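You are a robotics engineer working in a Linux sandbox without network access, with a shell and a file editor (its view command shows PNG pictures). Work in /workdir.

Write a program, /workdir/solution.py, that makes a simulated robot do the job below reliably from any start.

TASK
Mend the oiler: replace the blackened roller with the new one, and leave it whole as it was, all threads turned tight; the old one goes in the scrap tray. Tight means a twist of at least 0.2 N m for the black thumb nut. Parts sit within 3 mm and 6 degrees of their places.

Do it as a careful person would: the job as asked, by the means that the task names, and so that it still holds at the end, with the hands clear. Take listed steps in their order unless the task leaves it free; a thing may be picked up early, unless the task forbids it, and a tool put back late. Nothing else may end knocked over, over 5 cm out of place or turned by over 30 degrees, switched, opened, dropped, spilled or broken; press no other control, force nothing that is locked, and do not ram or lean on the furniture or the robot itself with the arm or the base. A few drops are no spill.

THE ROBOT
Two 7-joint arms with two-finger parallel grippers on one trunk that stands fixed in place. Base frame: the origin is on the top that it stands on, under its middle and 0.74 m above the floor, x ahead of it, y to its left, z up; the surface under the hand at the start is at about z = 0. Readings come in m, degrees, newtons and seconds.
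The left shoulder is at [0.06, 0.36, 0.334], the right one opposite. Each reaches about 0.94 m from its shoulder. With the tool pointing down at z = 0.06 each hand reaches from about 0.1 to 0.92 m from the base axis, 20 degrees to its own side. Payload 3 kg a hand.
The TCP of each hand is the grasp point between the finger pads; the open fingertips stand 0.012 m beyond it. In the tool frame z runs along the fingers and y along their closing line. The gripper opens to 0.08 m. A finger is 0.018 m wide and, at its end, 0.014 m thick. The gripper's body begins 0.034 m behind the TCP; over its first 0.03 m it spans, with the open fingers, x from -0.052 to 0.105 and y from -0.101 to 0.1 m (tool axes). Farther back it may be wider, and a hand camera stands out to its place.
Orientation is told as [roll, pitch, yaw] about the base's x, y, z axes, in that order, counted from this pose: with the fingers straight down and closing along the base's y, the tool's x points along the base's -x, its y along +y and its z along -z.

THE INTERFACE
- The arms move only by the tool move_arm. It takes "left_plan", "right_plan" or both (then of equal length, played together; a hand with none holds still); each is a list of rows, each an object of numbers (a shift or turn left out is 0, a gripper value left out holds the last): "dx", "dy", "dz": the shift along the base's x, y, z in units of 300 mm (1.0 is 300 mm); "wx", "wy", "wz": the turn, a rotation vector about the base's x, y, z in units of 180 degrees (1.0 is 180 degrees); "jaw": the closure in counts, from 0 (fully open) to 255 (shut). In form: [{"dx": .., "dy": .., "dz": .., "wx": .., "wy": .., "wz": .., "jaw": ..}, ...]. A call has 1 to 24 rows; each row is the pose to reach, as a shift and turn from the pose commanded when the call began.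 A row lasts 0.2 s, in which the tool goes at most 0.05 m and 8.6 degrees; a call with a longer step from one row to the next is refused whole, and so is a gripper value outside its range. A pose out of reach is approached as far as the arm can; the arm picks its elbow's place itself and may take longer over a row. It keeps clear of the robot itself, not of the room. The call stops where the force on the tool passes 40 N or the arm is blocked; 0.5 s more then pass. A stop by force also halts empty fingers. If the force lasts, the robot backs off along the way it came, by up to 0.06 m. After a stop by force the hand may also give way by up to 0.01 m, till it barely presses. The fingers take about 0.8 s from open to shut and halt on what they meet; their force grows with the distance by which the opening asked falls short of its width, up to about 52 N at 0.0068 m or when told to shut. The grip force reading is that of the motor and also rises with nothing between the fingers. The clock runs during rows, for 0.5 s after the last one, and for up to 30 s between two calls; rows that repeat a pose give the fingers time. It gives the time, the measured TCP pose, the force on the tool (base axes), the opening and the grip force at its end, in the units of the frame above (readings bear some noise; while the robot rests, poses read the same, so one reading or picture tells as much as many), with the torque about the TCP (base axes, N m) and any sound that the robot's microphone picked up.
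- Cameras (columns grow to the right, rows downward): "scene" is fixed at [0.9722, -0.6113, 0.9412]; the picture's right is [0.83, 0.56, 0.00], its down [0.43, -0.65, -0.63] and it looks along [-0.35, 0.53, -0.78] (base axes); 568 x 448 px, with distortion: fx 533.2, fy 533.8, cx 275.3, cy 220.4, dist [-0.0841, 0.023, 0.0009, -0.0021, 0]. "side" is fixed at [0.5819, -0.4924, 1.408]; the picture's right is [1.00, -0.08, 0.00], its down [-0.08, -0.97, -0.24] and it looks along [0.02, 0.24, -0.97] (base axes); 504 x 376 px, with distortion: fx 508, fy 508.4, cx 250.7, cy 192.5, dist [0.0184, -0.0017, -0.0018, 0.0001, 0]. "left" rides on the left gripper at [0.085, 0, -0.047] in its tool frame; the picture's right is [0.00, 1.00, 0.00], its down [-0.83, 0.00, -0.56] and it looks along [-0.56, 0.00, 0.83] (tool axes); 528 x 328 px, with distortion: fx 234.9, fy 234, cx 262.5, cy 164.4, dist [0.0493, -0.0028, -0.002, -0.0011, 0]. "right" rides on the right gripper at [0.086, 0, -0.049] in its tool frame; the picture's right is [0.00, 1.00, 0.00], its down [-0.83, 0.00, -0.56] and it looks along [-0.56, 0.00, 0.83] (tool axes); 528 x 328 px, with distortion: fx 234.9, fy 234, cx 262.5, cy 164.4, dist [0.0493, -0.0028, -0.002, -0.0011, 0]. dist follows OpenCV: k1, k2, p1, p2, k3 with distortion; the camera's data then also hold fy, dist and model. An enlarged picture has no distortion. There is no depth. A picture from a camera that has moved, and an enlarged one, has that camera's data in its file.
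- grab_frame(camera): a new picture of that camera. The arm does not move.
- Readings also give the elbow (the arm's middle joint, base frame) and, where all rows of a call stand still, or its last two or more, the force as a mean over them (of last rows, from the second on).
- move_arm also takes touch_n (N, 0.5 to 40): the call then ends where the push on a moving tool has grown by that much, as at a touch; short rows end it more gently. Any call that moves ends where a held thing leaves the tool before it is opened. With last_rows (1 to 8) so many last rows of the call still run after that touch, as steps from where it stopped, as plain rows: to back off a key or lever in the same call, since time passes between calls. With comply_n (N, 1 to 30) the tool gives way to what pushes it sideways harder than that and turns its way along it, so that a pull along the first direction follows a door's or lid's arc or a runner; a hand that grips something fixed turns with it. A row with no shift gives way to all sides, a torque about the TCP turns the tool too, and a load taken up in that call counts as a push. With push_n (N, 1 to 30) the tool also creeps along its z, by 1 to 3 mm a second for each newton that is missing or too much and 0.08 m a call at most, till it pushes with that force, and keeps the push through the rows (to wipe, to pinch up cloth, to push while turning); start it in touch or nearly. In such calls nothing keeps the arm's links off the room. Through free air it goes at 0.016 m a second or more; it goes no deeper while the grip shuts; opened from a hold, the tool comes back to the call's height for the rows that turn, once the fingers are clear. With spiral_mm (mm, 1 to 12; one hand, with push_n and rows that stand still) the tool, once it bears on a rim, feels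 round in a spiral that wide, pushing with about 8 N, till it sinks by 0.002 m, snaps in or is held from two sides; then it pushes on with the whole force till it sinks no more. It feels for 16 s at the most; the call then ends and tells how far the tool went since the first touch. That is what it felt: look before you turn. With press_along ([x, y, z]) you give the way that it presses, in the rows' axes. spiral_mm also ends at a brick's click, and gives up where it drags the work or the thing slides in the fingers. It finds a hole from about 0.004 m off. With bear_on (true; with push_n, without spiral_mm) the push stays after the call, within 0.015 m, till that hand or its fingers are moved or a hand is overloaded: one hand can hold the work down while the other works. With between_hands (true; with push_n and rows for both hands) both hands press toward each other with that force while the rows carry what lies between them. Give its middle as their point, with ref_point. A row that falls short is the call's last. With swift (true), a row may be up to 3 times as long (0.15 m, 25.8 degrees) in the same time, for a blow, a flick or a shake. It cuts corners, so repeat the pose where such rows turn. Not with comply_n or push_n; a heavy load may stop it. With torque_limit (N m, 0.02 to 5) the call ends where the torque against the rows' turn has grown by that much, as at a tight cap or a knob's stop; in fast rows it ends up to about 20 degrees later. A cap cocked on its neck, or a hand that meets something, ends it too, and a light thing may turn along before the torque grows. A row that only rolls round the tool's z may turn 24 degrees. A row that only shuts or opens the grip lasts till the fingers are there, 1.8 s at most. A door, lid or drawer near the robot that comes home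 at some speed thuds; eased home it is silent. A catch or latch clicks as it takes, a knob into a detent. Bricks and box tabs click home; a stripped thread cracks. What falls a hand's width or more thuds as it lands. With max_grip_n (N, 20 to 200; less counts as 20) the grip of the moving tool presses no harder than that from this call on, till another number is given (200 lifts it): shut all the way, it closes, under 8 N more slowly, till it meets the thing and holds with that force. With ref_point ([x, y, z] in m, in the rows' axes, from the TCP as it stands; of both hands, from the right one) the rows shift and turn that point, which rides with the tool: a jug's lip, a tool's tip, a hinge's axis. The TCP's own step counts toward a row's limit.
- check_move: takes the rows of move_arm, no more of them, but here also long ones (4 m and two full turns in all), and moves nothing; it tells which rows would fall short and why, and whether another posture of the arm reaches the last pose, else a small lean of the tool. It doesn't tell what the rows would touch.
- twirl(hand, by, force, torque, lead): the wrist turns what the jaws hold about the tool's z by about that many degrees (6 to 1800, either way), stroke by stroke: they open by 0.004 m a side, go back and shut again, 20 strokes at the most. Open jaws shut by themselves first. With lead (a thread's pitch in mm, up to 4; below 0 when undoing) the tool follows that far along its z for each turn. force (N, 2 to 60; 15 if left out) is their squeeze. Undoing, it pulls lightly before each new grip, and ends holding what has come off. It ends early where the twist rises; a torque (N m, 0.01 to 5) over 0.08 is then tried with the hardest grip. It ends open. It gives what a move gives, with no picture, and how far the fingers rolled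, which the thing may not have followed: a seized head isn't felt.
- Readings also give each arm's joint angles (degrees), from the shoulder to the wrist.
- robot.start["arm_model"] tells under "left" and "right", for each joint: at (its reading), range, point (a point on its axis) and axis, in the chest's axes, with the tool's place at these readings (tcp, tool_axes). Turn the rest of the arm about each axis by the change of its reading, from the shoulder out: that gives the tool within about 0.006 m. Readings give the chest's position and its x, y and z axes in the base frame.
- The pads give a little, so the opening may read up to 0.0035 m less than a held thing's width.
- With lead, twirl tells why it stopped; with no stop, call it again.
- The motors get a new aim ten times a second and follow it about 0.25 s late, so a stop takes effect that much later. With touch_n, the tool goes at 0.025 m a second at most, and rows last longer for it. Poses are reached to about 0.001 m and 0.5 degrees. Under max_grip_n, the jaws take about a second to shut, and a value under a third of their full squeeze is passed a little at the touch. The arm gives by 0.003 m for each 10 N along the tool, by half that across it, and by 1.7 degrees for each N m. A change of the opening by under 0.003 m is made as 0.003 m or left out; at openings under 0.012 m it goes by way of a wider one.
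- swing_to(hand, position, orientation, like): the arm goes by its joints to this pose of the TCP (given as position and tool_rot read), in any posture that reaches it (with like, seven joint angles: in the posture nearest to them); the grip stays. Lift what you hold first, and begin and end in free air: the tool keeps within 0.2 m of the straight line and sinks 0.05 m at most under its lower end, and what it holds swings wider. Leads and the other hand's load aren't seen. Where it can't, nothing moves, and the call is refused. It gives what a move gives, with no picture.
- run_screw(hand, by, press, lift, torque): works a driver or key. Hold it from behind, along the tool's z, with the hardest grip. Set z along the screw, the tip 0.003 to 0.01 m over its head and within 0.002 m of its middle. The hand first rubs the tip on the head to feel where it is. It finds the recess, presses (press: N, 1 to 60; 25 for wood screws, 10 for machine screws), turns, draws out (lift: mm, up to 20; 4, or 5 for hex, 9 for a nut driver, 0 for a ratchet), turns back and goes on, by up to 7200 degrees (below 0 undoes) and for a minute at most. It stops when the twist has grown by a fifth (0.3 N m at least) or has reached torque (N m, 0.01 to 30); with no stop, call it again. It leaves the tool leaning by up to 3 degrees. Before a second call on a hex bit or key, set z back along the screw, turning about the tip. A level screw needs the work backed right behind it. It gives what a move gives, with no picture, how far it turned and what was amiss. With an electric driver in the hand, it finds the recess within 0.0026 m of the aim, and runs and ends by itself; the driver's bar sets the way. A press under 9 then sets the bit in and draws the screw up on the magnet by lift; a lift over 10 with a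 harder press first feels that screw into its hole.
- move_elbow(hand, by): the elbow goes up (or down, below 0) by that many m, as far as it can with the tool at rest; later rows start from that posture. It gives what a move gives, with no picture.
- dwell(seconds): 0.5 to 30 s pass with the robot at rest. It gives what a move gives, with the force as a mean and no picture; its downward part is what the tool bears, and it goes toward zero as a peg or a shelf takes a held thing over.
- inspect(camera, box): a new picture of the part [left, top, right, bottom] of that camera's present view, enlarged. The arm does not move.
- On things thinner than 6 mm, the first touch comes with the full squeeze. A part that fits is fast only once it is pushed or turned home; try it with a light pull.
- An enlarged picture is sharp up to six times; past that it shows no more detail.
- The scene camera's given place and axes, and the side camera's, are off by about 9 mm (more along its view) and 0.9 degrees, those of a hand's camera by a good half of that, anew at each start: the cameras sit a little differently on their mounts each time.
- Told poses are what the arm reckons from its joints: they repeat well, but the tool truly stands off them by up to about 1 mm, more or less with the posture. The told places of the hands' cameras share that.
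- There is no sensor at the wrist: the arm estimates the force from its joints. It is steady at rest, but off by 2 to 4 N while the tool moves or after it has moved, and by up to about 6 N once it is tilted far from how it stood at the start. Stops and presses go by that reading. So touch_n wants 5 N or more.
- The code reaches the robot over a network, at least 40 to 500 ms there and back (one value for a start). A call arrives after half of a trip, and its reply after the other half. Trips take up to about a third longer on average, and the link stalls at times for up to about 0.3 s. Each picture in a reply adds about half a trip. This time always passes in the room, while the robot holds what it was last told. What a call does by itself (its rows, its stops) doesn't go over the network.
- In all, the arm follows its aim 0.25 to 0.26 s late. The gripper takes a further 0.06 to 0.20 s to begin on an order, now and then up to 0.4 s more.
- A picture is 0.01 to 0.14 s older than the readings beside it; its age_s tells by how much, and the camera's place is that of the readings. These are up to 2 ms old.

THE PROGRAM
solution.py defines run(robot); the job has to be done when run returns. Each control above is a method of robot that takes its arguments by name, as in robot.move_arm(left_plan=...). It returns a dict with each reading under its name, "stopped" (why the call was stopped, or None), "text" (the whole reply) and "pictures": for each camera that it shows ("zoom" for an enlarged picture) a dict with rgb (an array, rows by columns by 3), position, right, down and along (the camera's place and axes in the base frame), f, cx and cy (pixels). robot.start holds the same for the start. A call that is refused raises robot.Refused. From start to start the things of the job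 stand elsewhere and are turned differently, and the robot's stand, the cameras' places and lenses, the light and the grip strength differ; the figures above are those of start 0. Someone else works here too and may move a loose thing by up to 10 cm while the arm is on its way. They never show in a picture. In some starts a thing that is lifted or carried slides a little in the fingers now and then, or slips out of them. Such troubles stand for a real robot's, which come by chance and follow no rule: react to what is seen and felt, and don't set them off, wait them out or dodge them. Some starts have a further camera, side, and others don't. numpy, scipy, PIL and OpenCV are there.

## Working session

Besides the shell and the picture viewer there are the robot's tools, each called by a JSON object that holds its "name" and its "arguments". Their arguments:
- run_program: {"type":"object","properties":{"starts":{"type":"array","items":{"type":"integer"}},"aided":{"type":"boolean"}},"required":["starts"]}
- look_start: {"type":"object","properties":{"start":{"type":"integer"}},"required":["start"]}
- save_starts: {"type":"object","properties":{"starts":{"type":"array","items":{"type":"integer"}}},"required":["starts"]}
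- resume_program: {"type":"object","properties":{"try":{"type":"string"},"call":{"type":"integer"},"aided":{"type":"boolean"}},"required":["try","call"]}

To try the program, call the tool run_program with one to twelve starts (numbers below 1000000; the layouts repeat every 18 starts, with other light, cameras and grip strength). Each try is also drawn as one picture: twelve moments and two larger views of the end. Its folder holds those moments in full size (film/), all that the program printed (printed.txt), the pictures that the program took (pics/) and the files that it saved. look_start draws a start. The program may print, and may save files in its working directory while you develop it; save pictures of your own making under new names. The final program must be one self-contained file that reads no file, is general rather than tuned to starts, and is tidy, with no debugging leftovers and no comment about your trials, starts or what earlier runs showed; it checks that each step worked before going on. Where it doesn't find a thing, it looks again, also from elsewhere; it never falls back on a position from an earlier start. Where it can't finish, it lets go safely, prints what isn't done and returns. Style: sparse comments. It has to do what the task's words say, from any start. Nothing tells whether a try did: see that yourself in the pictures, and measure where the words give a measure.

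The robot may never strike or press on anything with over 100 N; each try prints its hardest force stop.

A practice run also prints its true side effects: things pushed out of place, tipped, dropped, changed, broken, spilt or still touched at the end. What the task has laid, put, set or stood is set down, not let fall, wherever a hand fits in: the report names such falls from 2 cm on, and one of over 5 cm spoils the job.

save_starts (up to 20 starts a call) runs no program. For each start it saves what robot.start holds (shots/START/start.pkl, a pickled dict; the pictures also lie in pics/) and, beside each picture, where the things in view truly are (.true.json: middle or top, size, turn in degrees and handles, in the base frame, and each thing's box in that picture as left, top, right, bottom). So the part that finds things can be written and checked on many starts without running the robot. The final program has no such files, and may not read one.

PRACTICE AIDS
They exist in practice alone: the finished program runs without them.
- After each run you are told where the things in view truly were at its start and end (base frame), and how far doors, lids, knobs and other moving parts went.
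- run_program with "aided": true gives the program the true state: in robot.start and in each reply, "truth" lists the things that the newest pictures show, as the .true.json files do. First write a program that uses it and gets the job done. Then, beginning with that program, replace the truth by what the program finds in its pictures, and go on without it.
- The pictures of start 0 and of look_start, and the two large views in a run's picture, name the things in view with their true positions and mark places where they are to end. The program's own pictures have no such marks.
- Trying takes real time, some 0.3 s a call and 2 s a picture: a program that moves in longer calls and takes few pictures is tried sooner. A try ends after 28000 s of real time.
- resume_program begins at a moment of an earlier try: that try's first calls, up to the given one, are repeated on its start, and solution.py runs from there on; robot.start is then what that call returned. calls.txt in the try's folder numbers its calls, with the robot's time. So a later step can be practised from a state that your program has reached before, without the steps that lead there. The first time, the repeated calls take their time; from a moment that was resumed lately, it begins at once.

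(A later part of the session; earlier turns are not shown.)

```bash
cd /workdir; sed -n 560,1060p solution.py
```

```text
    def block(self, place):
        """Enters that nothing can be laid round a place."""
        self.height[(norm(self.points[..., :2] - place, axis=2) < 0.08) & (self.height == 0)] = self.CLUTTER

    def distance_to_tall(self, places):
        tall = self.points[::2, ::2][self.height[::2, ::2] == self.TALL]
        return KDTree(np.vstack([tall, (9, 9, 0)])[:, :2]).query(np.asarray(places)[:, :2])[0]

    def tops(self):
        _, labels = cv2.connectedComponents((self.height == 0).astype(np.uint8))
        bare = labels == 1 + np.bincount(labels.ravel(), minlength=2)[1:].argmax()
        return np.dstack([self.points[..., :2], np.maximum(self.height, self.CLUTTER)])[::2, ::2][~bare[::2, ::2]]


def blue_places(pictures):
    """The places on the table that look bluest in these pictures."""
    blue = 0
    for view in map(View, pictures):
        pixels = view.project(WORKSPACE)
        blue = blue + cv2.GaussianBlur(view.sample(view.coloured(BLUE), pixels) * view.shows(pixels), (0, 0), 8)
    while blue.max() > 0.03:
        place = WORKSPACE[np.unravel_index(blue.argmax(), blue.shape)]
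        yield place[:2]
        blue[norm(WORKSPACE - place, axis=2) < 0.2] = 0


# ---------------------------------------------------------------- the arm

def hand_blocks(opening):
    """The hand as blocks that reach from x0 to x1, from y0 to y1 on either side, and upward from z0."""
    pad = opening / 2
    return ((-0.01, 0.01, pad, pad + 0.015, -0.012), (-0.01, 0.01, pad, pad + 0.022, 0.003),
            (-0.011, 0.011, pad, pad + 0.028, 0.016), (-0.021, 0.021, -1, 0.102, 0.034),
            (-0.031, 0.031, -1, 0.102, 0.045), (0.03, 0.053, -1, 0.017, 0.045),
            (-0.111, -0.075, -1, 0.013, 0.042), (-0.085, -0.03, -1, 0.006, 0.068), (-0.08, 0.08, -1, 0.08, 0.11))


def clearance(hand, opening, tops):
    """How far the hand at this pose stays from things of which the tops are given."""
    x, y, z = apply(inverse(hand), tops).T
    y = np.abs(y)
    return min(np.max([x0 - x, x - x1, y0 - y, y - y1, z0 - z], 0).min(initial=1)
               for x0, x1, y0, y1, z0 in hand_blocks(opening))


def underside(hand):
    """The height of the lowest point of the hand at this pose."""
    along, across, up, height = hand[2]
    return height + min(min(x0 * along, x1 * along) - y1 * abs(across) + z0 * up
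                        for x0, x1, _, y1, z0 in hand_blocks(0.036))


class Arm:
    def __init__(self, robot, side):
        self.robot, self.side, self.reading = robot, side, robot.start
        self.sign = 1 if side == 'left' else -1
        self.shoulder = np.array([0.06, 0.36 * self.sign, 0.334])
        self.neighbour = self.shoulder[:2] * (1, -1)
        self.load = None        # the width of what the fingers should be holding

    @property
    def pose(self):
        pose = frame(self.reading[self.side + '_position'])
        pose[:3, :3] = Rotation.from_euler('xyz', self.reading[self.side + '_tool_rot'], degrees=True).as_matrix()
        return pose

    @property
    def height(self):
        return self.pose[2, 3]

    @property
    def opening(self):
        return self.reading[self.side + '_opening']

    @property
    def force(self):
        return norm(self.reading[self.side + '_ft_force'])

    @property
    def torque(self):
        return self.reading[self.side + '_ft_torque'][2]

    @property
    def slipped(self):
        return self.load is not None and self.opening < self.load - 0.006

    def bearing(self, place):
        return np.degrees(np.arctan2(place[1] - self.shoulder[1], place[0] - self.shoulder[0]))

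    def twist(self, hand):
        """How far the last joint stands from the middle of its range, counter-clockwise from above."""
        return wrap(yaw_of(hand) - self.bearing(hand[:2, 3]) + 45 * self.sign)

    def twisted(self, place, twist):
        return frame(place, self.bearing(place) - 45 * self.sign + twist)

    def wrist(self, hand):
        up = hand[:3, 2]
        flange = hand[:3, 3] + 0.21 * up
        outward = flange - self.shoulder - ((flange - self.shoulder) @ up) * up
        return flange - 0.088 * outward / norm(outward)

    def slack(self, hand):
        """By how much the pose lies within the arm's reach."""
        up, wrist = hand[:3, 2], self.wrist(hand) - self.shoulder
        span = norm(wrist)
        forearm = np.arccos(min((span ** 2 + 0.0475) / (0.786 * span), 1)) - np.arcsin(wrist[2] / span)
        bend = np.degrees(np.arctan2(up[2], -up[:2] @ wrist[:2] / norm(wrist[:2])) - forearm) - 12
        folded = 0.205 + 0.002 * tilt_of(hand)
        apart = norm(apply(hand, [(0, 0, 0), (0, 0, 0.21)])[:, :2] - self.neighbour, axis=1).min() - 0.24
        return min(0.712 - span, span - folded, apart, (150 - abs(self.twist(hand))) / 1000, (bend + 30) / 1000)

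    def play(self, rows, **options):
        try:
            self.reading = self.robot.move_arm(**{self.side + '_plan': rows}, **options)
        except self.robot.Refused as refusal:
            raise Mishap(refusal) from None
        if self.slipped:
            raise Mishap('the part slipped out of the fingers')
        if self.reading['stopped'] and not options:
            raise Mishap(self.reading['stopped'])

    @staticmethod
    def row(shift=(0, 0, 0), turn=(0, 0, 0)):
        return dict(zip(('dx', 'dy', 'dz', 'wx', 'wy', 'wz'), np.r_[np.divide(shift, 0.3), np.divide(turn, 180)].tolist()))

    @staticmethod
    def jaw(opening):
        return {'jaw': int(np.clip(round(255 * (1 - opening / 0.08)), 0, 255))}

    def path(self, goal, pace=0.035):
        """Poses along an arc round the shoulder, turning the way that the last joint allows."""
        start = self.pose
        ends = np.array([(self.bearing(p[:2, 3]), norm(p[:2, 3] - self.shoulder[:2]), p[2, 3]) for p in (start, goal)])
        sweep, outward, rise = ends[1] - ends[0]
        turn = self.twist(goal) - self.twist(start) + sweep
        lean = Rotation.from_matrix((inverse(frame(yaw=turn) @ start) @ goal)[:3, :3]).as_rotvec()
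        length = norm([np.radians(sweep) * ends[:, 1].max(), outward, rise])
        count = int(max(length / pace, (abs(turn) + np.degrees(norm(lean))) / 8.3)) + 1
        path = []
        for share in np.linspace(0, 1, count + 1):
            bearing, radius, height = ends[0] + share * (ends[1] - ends[0])
            pose = frame(yaw=share * turn) @ start @ motion(np.r_[0, 0, 0, share * lean])
            pose[:3, 3] = apply(frame(self.shoulder[:2], bearing), (radius, 0, height))
            path.append(pose)
        return path

    def go(self, goal, pace=0.035):
        path = self.path(goal, pace)
        for first in range(0, len(path) - 1, 20):
            origin, *poses = path[first:first + 21]
            rows = [self.row(p[:3, 3] - origin[:3, 3],
                             Rotation.from_matrix(p[:3, :3] @ origin[:3, :3].T).as_rotvec(degrees=True)) for p in poses]
            self.play(rows + rows[-1:])

    def raise_elbow(self):
        """Brings the elbow back up if it has wandered aside, which lets the forearm hang low."""
        plane = frame(self.shoulder, self.bearing(backed(self.pose, 0.21)[:2, 3]))
        if abs(apply(inverse(plane), self.reading[self.side + '_elbow'])[1]) > 0.12:
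            with suppress(self.robot.Refused):
                self.reading = self.robot.move_elbow(hand=self.side, by=0.3)

    def near(self, goal, within):
        return norm(self.pose[:3, 3] - goal[:3, 3]) < within

    def settle(self, goal):
        """Corrects the hand's pose; tells whether it came near the goal."""
        for slack in (1, 1.5, 2):
            error = inverse(self.pose) @ goal
            if norm(error[:2, 3]) < 0.0003 * slack and abs(yaw_of(error)) < 0.2 * slack and tilt_of(error) < 0.4 * slack:
                if abs(error[2, 3]) < 0.001:
                    break
            self.go(goal)
        return self.near(goal, 0.004)

    def rise(self, height=CARRY):
        if self.height < height - 0.005:
            self.go(at_height(self.pose, height), 0.02)

    def lower(self, height, beyond=0.0, up=(0, 0, 1)):
        """Goes down along a line, slowly at last; tells whether the hand got to that height before it met something."""
        way = -np.divide(up, up[2])
        for _ in range(4):
            before = self.height
            drop = before - height + beyond
            depths = np.r_[np.arange(0.005, drop - 0.006, 0.005), drop - np.array([0.006, 0.004, 0.002, 0.001, 0, 0])]
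            self.play([self.row(way * depth) for depth in depths[depths > 0][:24]] or [self.row()], touch_n=7)
            if self.height < height + 0.004 - beyond or self.height > before - 0.002 or self.force > 9:
                break
        return self.height < height + 0.004

    def feel_down(self):
        """Creeps on downward; tells whether the hand met something."""
        before = self.height
        self.play([self.row((0, 0, -depth)) for depth in np.linspace(0.001, 0.012, 12)], touch_n=7)
        return self.height > before - 0.009

    def feel_in(self):
        """Feels for the hole with what bears on its rim."""
        self.play([self.row()] * 3, push_n=8, spiral_mm=3)

    def grip(self, opening):
        self.play([self.jaw(opening)])

    def spin(self, opening, angle, rise=0.0, step=23.0):
        """Sets the fingers, then rolls the hand."""
        count = int(abs(angle) / step) + 1
        rows = [self.row((0, 0, rise * k / count), (0, 0, angle * k / count)) for k in range(1, count + 1)]
        self.play([self.jaw(opening)] + rows)

    def resistance(self, opening):
        """The torques that the hand meets in short clockwise turns, lowest first."""
        self.grip(opening)
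        torques = []
        for _ in range(10):
            self.play([self.row(turn=(0, 0, -3.5)), self.row(turn=(0, 0, -7))])
            torques.append(self.torque)
        return np.sort(torques)


# ---------------------------------------------------------------- ways to hold a part

def plain_grasps(part):
    top = (0, 0, part.grasp)
    if part.shape is NUT:
        return [(frame(top, yaw), 0) for yaw in range(0, 360, 30)]
    if part.shape is BRIDGE:
        return [(frame(top, yaw), 0 if yaw % 180 == 90 else 0.02) for yaw in range(0, 360, 45)]
    lifts = (0, 0.006 if part.shape is ROLLER else 0.009) if part.on_table else [0]     # clear of the base plate
    return [(frame(top, yaw) @ frame((-shift, 0, lift)), 0.03 * abs(shift - 0.008) + lift)
            for yaw, shift, lift in lattice((0, 180), np.arange(-0.036, 0.037, 0.004), lifts)]


def leaning_grasps(part):
    if part.long:
        spin = np.degrees(np.arctan2(part.pose[2, 1], part.pose[2, 2]))
        ways = lattice(np.arange(-0.04, 0.041, 0.01), (0, 90) if abs(wrap(spin, 90)) < 17 else [-spin], (0, 180))
    else:
        uphill = np.degrees(np.arctan2(part.pose[2, 1], part.pose[2, 0]))
        ways = lattice([0], [0], uphill + np.arange(0, 360, 15 if part.on_table else 30))
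    floor, own = corners(part.shape, part.pose)[:, 2].min(), wires(part.shape, part.pose)
    for shift, roll, yaw in ways:
        for lean in range(-180, 180, 5):
            hand = part.pose @ frame((shift, 0, part.middle)) @ turned(roll) @ turned(0, lean, yaw)
            if abs(hand[2, 1]) < 0.3 and tilt_of(hand) < STEEPEST:
                lift = max(floor + 0.002 - underside(hand), 0)
                grasp = inverse(part.pose) @ lifted(hand, lift)
                if lift < 0.015 and clearance(lifted(hand, lift), part.opening, own) > -0.001:
                    yield grasp, (laying(part, inverse(grasp))[1] + 0.03 * abs(shift) + 0.01 * abs(hand[2, 1])
                                  + 0.2 * lift + min(abs(lean), 30) / 10000 + 0.005 * part.on_table)


def grasps(part):
    """The ways to take a part, as the hand's pose in the part's frame, each with its cost, cheapest first."""
    options = plain_grasps(part) if part.seated or part.on_table else []
    return sorted(options + ([] if part.seated else list(leaning_grasps(part))), key=lambda option: option[1])


def tipping(part):
    """For a wick that lies on its side, the poses from which the shut fingers can roll it upright."""
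    if part.shape is not WICK or abs(part.pose[2, 1]) < 0.95 or corners(part.shape, part.pose)[:, 2].max() > 0.028:
        return []
    way = flattened(part.pose @ frame((0, 0, part.middle)) @ turned(pitch=90))
    return [way @ frame((-0.021, 0, 0.022), yaw) for yaw in (0, 180)]


def laying(part, hold):
    """The hand's pose over the origin that sets a part held like this down as upright as may be, and its cost."""
    if part.shape is NUT:
        hold = hold @ frame(yaw=np.degrees(np.arctan2(-hold[1, 0], hold[1, 1])))
    points = corners(part.shape, hold)
    for roll, pitch, give in part.rests:
        exact = turned(roll, pitch) @ inverse(hold)
        axis = np.cross(exact[:3, 2], (0, 0, 1))
        for tilt in range(0, give + 1, 5):
            hand = at_height(motion(np.r_[0, 0, 0, axis * np.radians(tilt) / (norm(axis) + 1e-9)]) @ exact, 0)
            touch = -apply(hand, points)[:, 2].min()
            drop = max(-underside(hand) - touch, 0)
            if tilt_of(hand) < STEEPEST and drop < 0.005:
                hand = inverse(flattened(hand)) @ at_height(hand, touch + drop)
                return hand, 0.008 * (roll != 0 or pitch != 0) + tilt / 10000 + 0.5 * drop
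    return frame((0, 0, max(-points[:, 2].min(), 0.013))), 0.02


# ---------------------------------------------------------------- what is known of the bench

class Bench:
    """The things of the job, where they are, and the looking that keeps this up to date."""

    def __init__(self, robot):
        self.robot = robot
        self.arms = {side: Arm(robot, side) for side in ('left', 'right')}
        self.arm = self.oiler = self.table = self.wood = None
        self.mount = np.eye(4)
        self.snags = []                        # poses of the hand that have been tried in vain
        self.held, self.hold = None, None      # the part in the hand, and its pose in the hand's frame
        self.tipped = False                    # the wick has been tipped where it lies
        self.old, self.new = roller('blackened roller', SOOT), roller('new roller', WHITE)
        self.upper, self.wick, self.bridge = roller('yellow roller', YELLOW), wick_bar(), bridge()
        self.nuts = [thumb_nut('first'), thumb_nut('second')]
        self.tray = Part('scrap tray', RED, TRAY, (0.099, 0.054), 0.024)
        self.parts = [self.old, self.new, self.upper, self.wick, self.bridge, *self.nuts, self.tray]

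    def things(self, *but):
        """The shapes and poses of what is known to stand about."""
        return [(FRAME, self.oiler)] + [(p.shape, p.pose) for p in self.parts if p.pose is not None and p not in but]

    def surfaces(self, but=None):
        """Points on what is known to stand about."""
        return np.vstack([apply(self.oiler, PLATE), *(wires(*thing) for thing in self.things(but))])

    def obstacles(self, centre, radius, known=None, but=None):
        """The tops of all that stands near a place; the oiler and the known part count by their shapes alone."""
        tops = self.table.tops()
        for shape, pose in [(BASE, self.oiler)] + ([(known.shape, known.pose)] if known else []):
            into = inverse(flattened(pose))
            outline, points = corners(shape, into @ pose)[:, :2], apply(into, tops)[:, :2]
            tops = tops[((points < outline.min(0) - 0.017) | (points > outline.max(0) + 0.017)).any(1)]
        tops = np.vstack([tops, self.surfaces(but)])
        return tops[norm(tops[:, :2] - centre[:2], axis=1) < radius]

    def travel(self, goal, height=CARRY):
        """Brings the hand over a goal, high enough for it and its load, and higher past anything tall."""
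        arm = self.arm
        load = corners(self.held.shape, self.hold) if self.held else np.zeros((1, 3))
        hang = max(pose[2, 3] - min(underside(pose), apply(pose, load)[:, 2].min()) for pose in arm.path(goal))
        top = max(corners(*thing)[:, 2].max() for thing in self.things())
        goal = at_height(goal, max(height, top + hang + 0.008))
        arm.rise(goal[2, 3])
        gaps = self.table.distance_to_tall([pose[:3, 3] for pose in arm.path(goal)])
        if gaps.min() < min(0.14, gaps[0], gaps[-1]) - 0.01 and goal[2, 3] < HIGH:
            arm.rise(HIGH)
            arm.go(at_height(goal, HIGH))
        arm.go(goal)
        arm.raise_elbow()

    def look(self):
        arm = self.arm
        view = View(self.robot.grab_frame(camera=arm.side)['pictures'][arm.side], self.mount, self.wood)
        return view.without(fingers(arm.opening), arm.pose)

    def circle(self, centre, height):
        """Four views of a place, from all round."""
        arm, views = self.arm, []
        outward = centre - arm.shoulder[:2]
        place = arm.shoulder[:2] + outward * np.clip(norm(outward), 0.36, 0.72) / norm(outward)
        if self.table.distance_to_tall([place])[0] < 0.13:
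            height = max(height, 0.3)
        for twist in sorted((-135, -45, 45, 135), reverse=bool(arm.twist(arm.pose) > 0)):
            self.travel(arm.twisted(place, twist), height)
            views.append(self.look())
        return views

    def unknown(self, view, wanted=None):
        """The view without the things whose places are known, save the one that is wanted."""
        for shape, pose in self.things(wanted):
            view = view.without(shape, pose, 5)
        return view.without(self.held.shape, self.arm.pose @ self.hold, 21) if self.held else view

    def use_arm(self, side):
        if self.arm is not self.arms[side]:
            idle = self.arms['left' if side == 'right' else 'right']
            idle.rise(HIGH + 0.05)
            idle.go(frame((0.38, 0.5 * idle.sign, 0.45)))
            self.arm = self.arms[side]
            self.arm.grip(0.08)
        self.arm.rise(HIGH)

    def find_oiler(self):
        scan = [(x, y) for x in (0.6, 0.4) for y in (-0.15, 0.15, -0.4, 0.4)]
        for place in [*blue_places(self.robot.start['pictures'].values())][:3] + scan:
            for _ in range(2):
                self.use_arm('left' if place[1] > 0 else 'right')
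                self.arm.go(self.arm.twisted((*place, HIGH), -45))
                views = [self.look()]
                pose, support = best_of(
                    fit(views, WHOLE, at_height(guess, 0), spread_of((0.015, 0.015, 0.012), (0, 0, 6)))
                    for guess, _ in patches(views, STEEL, (0.07, 0.028), [0.1], place, 0.2, 3))
                if support < 0.55:
                    break
                place = pose[:2, 3]
                if place[1] * self.arm.sign > -0.03:
                    return flattened(pose)
        raise Mishap('the oiler was not found')

    def survey(self):
        """Looks at the oiler from all round, which gives its pose and the true place of the hand's camera."""
        rough, views, guesses = self.find_oiler(), [], []
        for twist, ahead, aside, height in ((-135, 0.02, 0.05, HIGH), (-45, 0.02, -0.05, HIGH), (45, 0.02, 0.05, HIGH),
                                            (135, 0.02, -0.05, HIGH), (135, 0, 0.03, 0.21), (45, 0.02, -0.03, 0.21),
                                            (-45, 0, 0.03, 0.21), (-135, 0.02, -0.03, 0.21)):
            self.arm.go(self.arm.twisted((*rough[:2, 3], height), twist) @ frame((-ahead, aside)))
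            view = self.look()
            guess, support = fit([view], WHOLE, rough, spread_of((0.018, 0.018, 0.012), (0, 0, 3)), 5)
            if support > 0.55:
                views.append(view)
                guesses.append(guess)
        if len(views) < 4:
            raise Mishap('the oiler was not seen clearly')
        oiler, mount, support = calibrate(views, WHOLE, guesses)
        if support < 0.55:
            raise Mishap('the views of the oiler do not agree')
        self.oiler, self.mount, self.wood = oiler, mount, np.median([view.wood for view in views], 0)
        for view in views:
            view.balance(self.wood)
        places = [(0, 0, z) for z in (0.015, 0.015, 0.045, 0.075, POST_TOP)] + [(*stud, 0.1) for stud in STUDS]
        for part, place in zip(self.parts, places):
            part.seat = oiler @ frame(place)
            part.pose = None if part is self.new else part.seat
        self.table = Table(oiler[:2, 3])
        missing = [part for part in (self.tray, self.new) if not self.recognise(part, views[:4], oiler[:2, 3], 0.5)]
        for view in views[:4]:
            self.table.update(self.unknown(view), overview=True)
        for part in missing:
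            self.locate(part)
        return True

    def recognise(self, part, views, centre, radius):
        """Takes the best sighting of a part on the table as its pose, if it is good enough."""
        pose, quality = best_of(seen for view in views for seen in find(self.unknown(view, part), part, centre, radius))
        if quality < (0.56 if part is self.tray else 0.66):
            return False
        part.pose = flattened(pose)
        return True

    def confirm(self, part, view, enough):
        """Measures a part anew where it is thought to stand; false if it should be seen there but is not."""
        view = view.behind(self.things(part, self.tray))
        if view.sees(wires(part.shape, part.pose)).mean() < 0.4:
            return True
        spread = spread_of((0.004, 0.004, 0), (0, 0, 0 if part in self.nuts else 2))
        pose, support = fit([view], part.shape, part.pose, spread)
        if support > enough:
            part.pose = pose
        return support > enough

    def apart(self, part, views):
        """The views without the other things that have the part's colour."""
        for other in self.parts:
            if other is not part and other.colour is part.colour and other.pose is not None:
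                points = corners(other.shape)
                hull = box(*zip(points.min(0), points.max(0)))
                views = [view.without([hull], other.pose, 7) for view in views]
        return views

    def examine(self, part, centre, final=False):
        """Measures from close by how a part lies near a place, if it does; once more if it lies well off that place."""
        things = self.things(part, self.tray)
        views = [view.behind(things) for view in self.apart(part, self.circle(centre, 0.21))]
        guesses = [] if part.pose is None else [part.pose]
        for place, _ in patches(views, part.colour, part.patch, np.arange(0.005, 0.135, 0.005), centre, 0.14, 2):
            guesses += likely_poses(views, part, place)
        pose, support = identify(views, part, guesses + [part.seat] * (part not in self.nuts), things)
        if support < part.proof:
            return False
        part.place(pose)
        for view in views:
            self.table.update(self.unknown(view))
        return final or norm(pose[:2, 3] - centre) < 0.07 or self.examine(part, pose[:2, 3], final=True)

    def suspects(self, part, views, centre):
        """Places where a part's colour is seen, first those where the table used to be bare."""
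        def spots(views, heights, count):
            found = patches(views, part.colour, part.patch, heights, centre, 0.35, count)
            return [place[:2, 3] for place, _ in found if place[0, 3] > 0.2]

        anything = KDTree(self.obstacles(centre, 0.6, but=part)[:, :2])
        lying = spots([self.unknown(view, part) for view in views], [part.middle], 80)
        fresh = [place for place in lying if anything.query(place)[0] > 0.012]
        return fresh[:2] + spots(self.apart(part, views), np.arange(0.01, 0.135, 0.01), 12)

    def locate(self, part):
        """Looks for a part however it lies: where it was last, then from high up all round."""
        centres = [self.oiler[:2, 3] + (x, y * self.arm.sign) for x, y in ((0, 0), (0.15, 0.25), (-0.2, 0.25), (-0.2, -0.2))]
        examined = []
        if part.pose is not None:
            if part is not self.tray and self.examine(part, part.pose[:2, 3]):
                return
            centres.insert(0, part.pose[:2, 3])
        for centre in centres:
            views = self.circle(centre, HIGH)
            if part is self.tray:
                if self.recognise(part, views, centre, 0.4):
                    return
                continue
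            places = (place for place in self.suspects(part, views, centre)
                      if all(norm(place - other) > 0.04 for other in examined))
            for place in islice(places, 4):
                if self.examine(part, place):
                    return
                examined.append(place)
        raise Failure(f'the {part.name} was not found')

    def check_hold(self):
        """Measures how the held part sits in the fingers."""
        part, hand, views = self.held, self.arm.pose, [self.look()]
        shape = [Solid(apply(self.hold, solid.corners)) for solid in part.shape]
        turn = (1, 5, 8) if part is self.bridge else 0 if part in self.nuts and tilt_of(self.hold) < 3 else (0, 6, 1)
        for pitches, enough in (([0], 0.5), (range(-50, 51, 10), 0.6)):
            pose, support = best_of(fit(views, shape, hand @ turned(pitch=pitch), spread_of((0.007, 0.001, 0.007), turn), 5)
```

```bash
cd /workdir; sed -n 1060,1540p solution.py
```

```text
            pose, support = best_of(fit(views, shape, hand @ turned(pitch=pitch), spread_of((0.007, 0.001, 0.007), turn), 5)
                                    for pitch in pitches)
            if support > enough:
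                self.hold = inverse(hand) @ pose @ self.hold
                return


# ---------------------------------------------------------------- where to grip and where to lay things

class Planner(Bench):
    def margin(self, hand, opening, tops):
        """The room that hand and wrist have at a pose, or how well that pose and the way to it are in reach, if less."""
        above = backed(hand, 0.06)
        slack = min(self.arm.slack(hand), self.arm.slack(at_height(above, max(above[2, 3], CARRY))) + 0.005)
        wrist = norm(apply(self.oiler, PEAKS) - self.arm.wrist(hand), axis=1).min() - 0.075 - 0.002 * tilt_of(hand)
        return min(slack, wrist, clearance(hand, opening, tops)) if slack > 0 else slack - 0.02

    def snag_cost(self, hand):
        marks = ((0, 0.03, 0), (0, -0.03, 0), (0, 0, 0.05))
        return sum(0.03 * np.exp(-(norm(apply(hand, marks) - apply(snag, marks), axis=1).mean() / 0.025) ** 2)
                   for snag in self.snags)

    def best_goal(self, part, hold, goals, tops):
        """The hand's pose that brings a part held like this to one of the goals with most room, and that room."""
        hands = [goal @ inverse(hold) for goal in goals]
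        steepest = STEEPEST if part is self.old else 6
        margins = [self.margin(hand, part.opening, tops) if tilt_of(hand) < steepest else -0.05 for hand in hands]
        best = np.argmax([min(margin, 0.006) - 1e-5 * k for k, margin in enumerate(margins)])
        return hands[best], margins[best]

    def goals(self, part):
        """Where a part may end, best first, and what stands round there."""
        if part is self.old:
            goals = [self.tray.pose @ frame((x, 0, TRAY_FLOOR), yaw) for x in (0, -0.01, 0.01) for yaw in (0, 180)]
            return goals, self.obstacles(self.tray.pose[:2, 3], 0.2, self.tray)
        goals = [part.seat @ frame(yaw=yaw) for yaw in ((0, 180) if part is self.new else (0,))]
        return goals, wires(FRAME, self.oiler)

    def aim(self, part):
        """The hand's pose that brings the held part to its goal, or None if that takes another grip."""
        if part in self.nuts:
            hand = self.arm.twisted(part.seat[:3, 3], 135) @ frame(-self.hold[:3, 3])
            return lifted(hand, THREAD) if tilt_of(self.hold) < 3 else None
        hand, margin = self.best_goal(part, self.hold, *self.goals(part))
        return hand if margin > 0.001 else None

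    def plan_grasp(self, part, for_good):
        tops = self.obstacles(part.pose[:2, 3], 0.17, part)
        goals = self.goals(part) if for_good and part not in self.nuts else None
        best, best_merit = None, -np.inf
        for grasp, cost in grasps(part):
            if best_merit > 0.06 - cost:
                break
            hand = part.pose @ grasp
            here = self.margin(hand, part.opening, tops)
            there = self.best_goal(part, inverse(grasp), *goals)[1] if goals and here > -0.01 else 0.006 * (not goals)
            merit = 10 * min(here, 0.003) + np.clip(here, 0, 0.006) + 0.018 * (there > 0.002) + np.clip(there, -0.02, 0.006)
            merit -= cost + self.snag_cost(hand) + abs(self.arm.twist(hand) - self.arm.twist(self.arm.pose)) / 2e5
            if merit > best_merit:
                best, best_merit = grasp, merit
        if best is None:
            raise Mishap(f'the {part.name} cannot be gripped as it lies')
        return best

    def regrips(self, part, laid):
        """The hand's best poses for taking a part again once it is laid like this, fit for its goal if any are."""
        ways = [grasp for grasp, _ in grasps(laid)]
        if laid.on_table and part not in self.nuts:
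            goals = self.goals(part)
            ways = [*islice((way for way in ways if self.best_goal(part, inverse(way), *goals)[1] > 0.002), 2)] or ways
        return tipping(laid) or [laid.pose @ way for way in ways[:2]]

    def free_spot(self, part):
        """The hand's pose for laying the held part on bare table, with room for it and for taking it again."""
        arm, laid = self.arm, replace(part)
        down = laying(part, self.hold)[0]
        laid.place(down @ self.hold)
        again = self.regrips(part, laid) or [down]
        tops = self.obstacles(self.oiler[:2, 3], 0.8)
        anything = KDTree(tops[:, :2])
        low, high = corners(part.shape).min(0), corners(part.shape).max(0)
        feet = np.vstack([apply(self.hold, lattice(*map(np.linspace, low, high, (9, 4, 2)))),
                          [(0, side * (part.opening / 2 + 0.014), 0) for side in (-1, 1)]])
        places = self.oiler[:3, 3] + lattice(*[np.arange(-0.42, 0.43, 0.015)] * 2, [0])
        places = places[(places[:, 0] > 0.28) & (norm(places[:, :2] - arm.neighbour, axis=1) > 0.31)]
        upright = laid.on_table and tilt_of(down) < 15
        awkward = np.maximum(np.abs(norm(places[:, :2] - arm.shoulder[:2], axis=1) - 0.54) - (0.13 if upright else 0.04), 0)
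        cost = (0.06 * norm(places - self.oiler[:3, 3], axis=1) + 0.5 * awkward
                + 0.4 * np.maximum(0.2 - self.table.distance_to_tall(places), 0))
        options = []
        for turn in range(-135, 181, 45):
            hand = frame(yaw=yaw_of(arm.pose) + turn) @ down
            room = anything.query((places[:, None] + apply(hand, feet))[..., :2])[0].min(1)
            merit = np.minimum(room, 0.045 if laid.on_table else 0.09) + 2 * np.minimum(room, 0.03) - cost
            for k in np.flatnonzero(room > 0.008):
                pose = frame(places[k]) @ hand
                strain = abs(turn) / 30000 + max(abs(arm.twist(pose)) - 115, 0) / 500 + self.snag_cost(pose)
                options.append((strain - merit[k], pose))
        options.sort(key=lambda option: option[0])

        def roomy(pose, enough, spare):
            if self.margin(pose, 0, tops[:0]) < enough:
                return False
            near = tops[anything.query_ball_point(pose[:2, 3], 0.2)]
            high = near[:, 2] > 0.05
            return clearance(pose, part.opening, near[high]) > enough and clearance(pose, part.opening, near[~high]) > spare

        for demands, regrips in (((0.02, 0.004), again), ((0.005, 0.001), again), ((0.005, 0.001), [down])):
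            for _, hand in options:
                if roomy(hand, *demands) and any(roomy(hand @ inverse(down) @ pose, *demands) for pose in regrips):
                    return hand
        raise Failure(f'there is no room for the {part.name}')

    def firm_obstacles(self, part):
        """What surely stands in the way round a part: the known things and whatever is tall."""
        tops = self.table.tops()
        tops = np.vstack([tops[tops[:, 2] == Table.TALL], self.surfaces(part)])
        return tops[norm(tops[:, :2] - part.pose[:2, 3], axis=1) < 0.3]

    def cramped(self, part, hand):
        """Whether something is in the way of this grasp, or it has been tried in vain."""
        return clearance(hand, part.opening, self.firm_obstacles(part)) < -0.001 or self.snag_cost(hand) > 0.015

    def shifts(self, part, tops):
        """The shifts over the table that would leave more room for gripping a part, best first."""
        own, anything = wires(part.shape, part.pose), KDTree(tops[:, :2])
        hands = [part.pose @ grasp for grasp, _ in grasps(part)[::3]]
        yaws = [*(yaw_of(self.oiler) + np.arange(0, 360, 45)), *(yaw_of(part.pose) + np.arange(0, 360, 90))]
        shifts = [np.zeros(3)] + [frame(yaw=yaw)[:3, 0] * length for yaw in yaws for length in (0.05, 0.075, 0.1)]
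        contacts = np.array([(anything.query((own + shift)[:, :2])[0] < 0.003).sum() for shift in shifts])
        room = [max(self.margin(frame(shift) @ hand, part.opening, tops) for hand in hands) for shift in shifts]
        merit = np.minimum(room, 0.02) - 0.02 * norm(shifts, axis=1)
        return [shifts[k] for k in np.argsort(-merit) if merit[k] > merit[0] + 0.003 and contacts[k] <= contacts[0]]

    def plan_shove(self, part):
        """The pose from which the shut fingers best push a part into the open, and the shift; None if there is none."""
        middle, own = apply(part.pose, (0, 0, part.middle)), wires(part.shape, part.pose)
        anything, firm = self.obstacles(middle, 0.3, part, part), self.firm_obstacles(part)

        def start_of(style, shift):
            aside, height, lean, yaw = style
            way = frame((*middle[:2], own[:, 2].min()), np.degrees(np.arctan2(shift[1], shift[0])))
            backs = apply(inverse(way), own)[:, 0].min() - np.arange(0.014, 0.3, 0.005)
            hands = (backed(way @ frame((back, aside, height), yaw) @ turned(pitch=lean), 0.012) for back in backs)
            return next(hand for hand in hands if clearance(hand, 0, own) > 0.004)

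        def cost(style, shift):
            start = start_of(style, shift)
            hands = [frame(share * shift) @ start for share in np.linspace(0, 1, 6)]
            room = min(0.004, underside(start), *(self.margin(hand, 0, firm) for hand in hands))
            spare = min(0.004, *(clearance(hand, 0, anything) for hand in hands[::2])) if room > -0.006 else -0.02
            return self.snag_cost(start) - room - 0.2 * spare + 0.05 * abs(style[0]) + abs(style[2]) / 1e5

        best, least = None, 0.007
        for shift in self.shifts(part, anything):
            found = differential_evolution(cost, ((-0.012, 0.012), (0.004, 0.01), (-32, 45), (-45, 360)), (shift,),
                                           strategy='rand1bin', popsize=8, maxiter=25, seed=0, polish=False)
            if found.fun < least - 0.001:
                best, least = (start_of(found.x, shift), shift), found.fun
            if least < -0.003:
                break
        return best

    def plan_tipping(self, part):
        """The pose from which to roll a part off its side; None unless it lies so, untried and with room."""
        for hand in [] if self.tipped else tipping(part):
            stroke = [frame(-length * part.pose[:2, 2]) @ hand for length in (0, 0.021, 0.042)]
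            if min(self.margin(pose, 0, self.firm_obstacles(part)) for pose in stroke) > 0.003:
                return hand
        return None


# ---------------------------------------------------------------- the job

class Job(Planner):
    @contextmanager
    def trying(self, hand):
        """Remembers a pose as a snag if the way to it goes wrong."""
        try:
            yield
        except Mishap:
            self.snags.append(hand)
            raise

    def approach(self, part, for_good):
        """Brings the hand over a part, looking at it on the way; gives the grasp."""
        grasp = self.plan_grasp(part, for_good)
        if part.on_table:
            self.travel(backed(part.pose @ grasp, 0.06))
            view = self.look()
            if self.confirm(part, view, 0.6):
                self.table.update(self.unknown(view))
            else:
                self.locate(part)
            grasp = self.plan_grasp(part, for_good)
        return grasp

    def hover(self, hand, opening, part):
        """Brings the fingers close over a pose at a part, but clear of all; gives the gap."""
        tops = self.obstacles(hand[:2, 3], 0.17, part)
        gap = next((gap for gap in np.arange(0.04, 0.14, 0.01) if clearance(backed(hand, gap), opening, tops) > 0.015), 0.14)
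        self.travel(backed(hand, gap))
        self.arm.grip(opening)
        with self.trying(hand):
            self.arm.go(backed(hand, gap))
        self.arm.raise_elbow()
        return gap

    def descend(self, hand, gap):
        arm = self.arm
        with self.trying(hand):
            if not (arm.settle(backed(hand, gap)) and arm.lower(hand[2, 3], up=hand[:3, 2])):
                arm.go(backed(hand, gap))
                raise Mishap('the fingers did not get all the way down')

    def shove(self, part, hand, shift):
        arm = self.arm
        gap = self.hover(hand, 0, part)
        self.descend(hand, gap)
        self.snags.append(hand)
        arm.play([arm.row(shift * share) for share in np.linspace(0.05, 1, 20)], touch_n=12)
        part.pose = frame(arm.pose[:2, 3] - hand[:2, 3]) @ part.pose
        arm.go(backed(frame(-0.008 * shift / norm(shift)) @ arm.pose, 0.003))
        arm.go(backed(arm.pose, gap))

    def tip_over(self, part, hand):
        """Brings the fingertips against the wick and sweeps them up in an arc, as a level push would only slide it."""
        self.tipped = True
        self.descend(hand, self.hover(hand, 0, part))
        slopes = np.radians(np.r_[[0] * 5, np.linspace(65, 0, 11), [0] * 3])
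        steps = 0.002 * np.c_[np.outer(np.cos(slopes), -part.pose[:2, 2]), np.sin(slopes)]
        self.arm.play([self.arm.row(shift) for shift in steps.cumsum(0)], touch_n=12)

    def take(self, part, for_good):
        arm = self.arm
        grasp = self.approach(part, for_good)
        if (hand := self.plan_tipping(part)) is not None:
            self.tip_over(part, hand)
            raise Mishap(f'the {part.name} first had to be rolled off its side')
        low = corners(part.shape, part.pose)[:, 2].min() < 0.012
        if low and self.cramped(part, part.pose @ grasp) and (push := self.plan_shove(part)):
            self.shove(part, *push)
            raise Mishap(f'the {part.name} first had to be pushed into the open')
        gap = self.hover(part.pose @ grasp, part.opening, part)
        if part.on_table and not self.confirm(part, self.look(), 0.45):
            raise Mishap(f'the {part.name} is no longer seen in its place')
        self.descend(part.pose @ grasp, gap)
        arm.grip(0)
        if not part.width - (0.004 if tilt_of(grasp) < STEEPEST else 0.014) < arm.opening < part.width + 0.003:
            self.snags.append(part.pose @ grasp)
            raise Mishap(f'the fingers missed the {part.name}')
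        hand, hold = arm.pose, inverse(arm.pose) @ part.pose
        self.lift(part, frame((0, -apply(hold, (0, 0, part.middle))[1])) @ hold)
        if for_good and self.aim(part) is None:
            self.snags.append(hand)

    def unscrew(self, nut):
        arm = self.arm
        hand = lifted(arm.twisted(nut.seat[:3, 3], -135), nut.grasp)
        self.reach_round(hand)
        for stroke in range(14):
            arm.spin(0, 270, LEAD)
            if abs(arm.opening - nut.width) > 0.003:
                raise Mishap(f'the fingers missed the {nut.name}')
            if stroke >= 7:
                before = arm.height
                arm.play([arm.row((0, 0, 0.003))] * 2)
                if arm.height > before + 0.0015:
                    return self.lift(nut, frame((0, 0, -nut.grasp)))
                arm.play([arm.row((0, 0, -0.003))])
            arm.spin(LOOSE, -270)
        raise Failure(f'the {nut.name} does not come off')

    def reach_round(self, hand):
        """Brings the open fingers down round a nut on its stud."""
        self.travel(hand)
        self.arm.grip(LOOSE + 0.002)
        self.arm.settle(lifted(hand, 0.03))
        if not self.arm.lower(hand[2, 3]):
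            raise Mishap('the hand met something on its way to the stud')

    def lift(self, part, hold):
        self.held, self.hold, self.tipped, part.pose = part, hold, False, None
        self.arm.load = self.arm.opening
        self.arm.rise()

    def pick(self, part, for_good):
        if part in self.nuts and part.seated:
            self.unscrew(part)
        elif self.held is not part:
            self.take(part, for_good)

    def let_go(self):
        arm, part = self.arm, self.held
        part.pose, self.held, arm.load = arm.pose @ self.hold, None, None
        arm.grip(part.width + 0.009)
        arm.rise()

    def set_down(self, hand):
        arm, over = self.arm, lifted(hand, 0.045)
        self.travel(hand)
        with self.trying(hand):
            arm.go(over)
            arm.raise_elbow()
            if arm.near(over, 0.008):
                arm.lower(hand[2, 3], 0.002)
            if arm.height < hand[2, 3] - 0.001 and not arm.feel_down():
                self.table.block(hand[:2, 3])
                raise Mishap(f'nothing bears the {self.held.name} there')
            if not arm.near(hand, 0.011):
                raise Mishap(f'the {self.held.name} could not be set down there')
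        self.let_go()

    def park(self, part):
        hand = self.free_spot(part)
        self.travel(hand)
        self.check_hold()
        self.set_down(flattened(hand) @ laying(part, self.hold)[0])
        if tilt_of(part.pose) < 4:
            part.pose = flattened(part.pose)
        else:
            part.lost = True

    def scrap(self, part):
        arm, tray = self.arm, self.tray
        stands = [arm.twisted((*tray.pose[:2, 3], 0.22), twist) @ frame((-0.02, aside))
                  for twist in range(-135, 136, 15) for aside in (-0.15, 0.15)]
        tops = self.obstacles(tray.pose[:2, 3], 0.4)
        self.travel(max(stands, key=lambda stand: min(self.margin(stand, part.opening, tops), 0.04)
                        - 0.1 * norm(stand[:2, 3] - self.oiler[:2, 3])), 0.22)
        if not self.recognise(tray, [self.look()], tray.pose[:2, 3], 0.25):
            self.locate(tray)
        if (hand := self.aim(part)) is not None:
            self.travel(hand)
            self.check_hold()
        if (hand := self.aim(part)) is not None:
            self.set_down(hand)
            pose, support = fit([self.look()], part.shape, part.pose, spread_of((0.008, 0.008, 0.002), (0, 0, 5)))
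            part.pose, part.lost = (pose, False) if support > 0.65 else (part.pose, True)

    def insert(self, part):
        """Lowers the held part into its slots or onto its studs."""
        arm, studs = self.arm, part is self.bridge or part in self.nuts
        entry = (STUD_TOP if studs else POST_TOP) + 0.008 - part.seat[2, 3] - THREAD * (part in self.nuts)
        hand = self.aim(part)
        self.travel(hand)
        arm.go(lifted(hand, entry))
        self.check_hold()
        if (hand := self.aim(part)) is None:
            return
        if abs(arm.twist(hand) - arm.twist(arm.pose)) > 15:     # the studs leave no room for turning this low
            self.travel(hand)
        arm.settle(lifted(hand, entry))
        home = arm.lower(hand[2, 3], 0.002)
        if not home and studs:
            arm.feel_in()
            home = arm.lower(hand[2, 3], 0.002)
        if not home:
            raise Mishap(f'the {part.name} did not go in')
        self.let_go()
        part.pose = part.seat
        part.lost = self.seat_offset(part) is None

    def seat_offset(self, part):
        """How high over its seat a part is seen, or None if it is not seen there."""
        view = self.look() if part.seat[2, 3] >= POST_TOP else self.look().without(POSTS, self.oiler)
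        spread = spread_of((0.001, 0.001, 0.008), 0) if part in self.nuts else spread_of(0.003, (0, 2, 2))
        pose, support = fit([view], part.shape, part.seat, spread)
        return pose[2, 3] - part.seat[2, 3] if support > 0.52 else None

    def tighten(self, nut):
        """Runs a nut down its stud with a light grip, and turns on with a hard one until the fingers slip."""
        arm = self.arm
        over = lifted(arm.twisted(nut.seat[:3, 3], 135), nut.grasp)
        self.travel(over)
        offset = self.seat_offset(nut)
        if offset is None:
            nut.lost = True
            return False
        strokes = round(THREAD / LEAD) if offset > 0.0025 else 2
        self.reach_round(lifted(over, strokes * LEAD))
        for _ in range(strokes):
            arm.spin(nut.width - 0.002, -270, -LEAD)
            arm.spin(LOOSE, 270)
        arm.spin(nut.width - 0.002, -270)
        arm.spin(LOOSE, 200)
        idle = arm.resistance(LOOSE).mean()
        twist = arm.resistance(0)[-3:].mean() - idle        # the fingers stick and slip; the nut takes the peaks
        arm.grip(LOOSE)
        arm.rise()
        offset = self.seat_offset(nut)
        return twist > TIGHT and (offset is None or offset < 0.0025)

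    def take_off(self, part):
        if part.on_table:
            return True
        self.pick(part, False)
        self.park(part)

    def throw_out(self, part):
        if part.pose is not None and (np.abs(apply(inverse(self.tray.pose) @ part.pose, [
                (x, 0, 0.015) for x in (-0.072, 0.072)])) < (0.097, 0.052, 0.027)).all():
            return True
        self.pick(part, True)
        (self.park if self.aim(part) is None else self.scrap)(part)

    def put_in(self, part):
        if part.seated:
            return True
        self.pick(part, True)
        (self.park if self.aim(part) is None else self.insert)(part)

    def fasten(self, nut):
        return self.put_in(nut) and self.tighten(nut)

    def recover(self, part):
        if self.held and self.arm.slipped:
            part.pose, self.held, self.arm.load = self.arm.pose @ self.hold, None, None
        if not self.held:
            part.lost = not (part in self.nuts and part.seated)
            self.arm.grip(part.opening)
        self.arm.rise()

    def persist(self, step, part):
        """Repeats a step until it finds its work done."""
        troubled = False
        for _ in range(24):
            try:
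                if troubled:
                    self.recover(part)
                    troubled = False
                if part.lost:
                    self.locate(part)
                if step(part):
                    return
            except Mishap as mishap:
                print(f'Trying again: {mishap}')
                troubled = True
        raise Failure(f'too many tries with the {part.name}')

    def steps(self):
        stack = [self.upper, self.wick, self.bridge]
        return ([('take off', self.take_off, part) for part in self.nuts + stack[::-1]]
                + [('scrap', self.throw_out, self.old)]
                + [('put in', self.put_in, part) for part in [self.new] + stack]
                + [('fasten', self.fasten, nut) for nut in self.nuts[::-1]])

    def prepare(self):
        for _ in range(3):
            try:
                return self.survey()
            except Mishap as mishap:
                print(f'Trying again: {mishap}')
        raise Failure('the oiler could not be measured')

    def withdraw(self):
        """Lays down what is still in the hand, and takes the hand away."""
        arm = self.arm
        if self.held:
            with suppress(Mishap, Failure):
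                self.park(self.held)
        if self.held:
            with suppress(Mishap):
                arm.lower(0.015)
        arm.load = None
        with suppress(Mishap):
            arm.grip(max(arm.opening, 0.042))
            arm.rise(0.3)


def run(robot):
    job = Job(robot)
    steps = job.steps()
    try:
        job.prepare()
        while steps:
            job.persist(*steps[0][1:])
            del steps[0]
    except Exception as failure:
        print(f'Stopped, as {failure}. Not done:', ', '.join(f'{verb} the {part.name}' for verb, _, part in steps))
    job.withdraw()
```

```bash
cd /workdir; python3 - <<'E'
from PIL import Image, ImageDraw
names=['000_scene','006_right','011_right','016_right','026_right','066_right','105_right','121_right','140_right','160_right','170_right','241_right']
M=Image.new('RGB',(528*4,328*3))
for k,n in enumerate(names):
    im=Image.open(f'runs/058_start385/pics/{n}.png').convert('RGB').resize((528,328)); ImageDraw.Draw(im).text((5,5),n,fill=(255,255,0)); M.paste(im,(528*(k%4),328*(k//4)))
M.save('/tmp/b.png')
E
sed -n 95,150p runs/058_start385/calls.txt | tr '\n' ';'
```

```text
95 249.3 s move_arm;96 250.9 s move_arm;97 254.5 s move_arm;98 256.2 s move_arm;99 258.6 s move_arm;100 261.0 s move_arm;101 262.6 s move_elbow;102 263.7 s move_arm;103 265.1 s move_arm;104 266.3 s move_arm;105 267.5 s move_arm;106 268.8 s move_arm;107 272.1 s move_arm;108 273.4 s move_arm;109 275.3 s move_arm;110 279.8 s move_arm;111 280.1 s grab_frame;112 281.6 s move_arm;113 283.5 s move_arm;114 286.8 s move_arm;115 288.0 s move_arm;116 290.6 s move_arm;117 293.6 s move_arm;118 294.8 s move_arm;119 296.2 s move_arm;120 297.4 s move_arm;121 298.6 s move_arm;122 301.7 s move_arm;123 303.5 s move_arm;124 305.7 s move_arm;125 310.4 s move_arm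;126 314.5 s move_arm;127 316.7 s move_arm;128 317.1 s grab_frame;129 318.7 s move_arm;130 320.3 s move_arm;131 323.9 s move_arm;132 327.4 s move_arm;133 330.0 s move_arm;134 334.9 s move_arm;135 339.3 s move_arm;136 341.5 s move_arm;137 341.9 s grab_frame;138 343.5 s move_arm;139 345.1 s move_arm;140 346.8 s move_elbow;141 350.3 s move_arm;142 351.5 s move_arm;143 354.1 s move_arm;144 356.5 s move_arm;145 358.1 s move_arm;146 359.7 s move_arm;147 361.1 s move_elbow;148 362.3 s move_arm;149 363.5 s move_arm;150 367.5 s move_arm;
```

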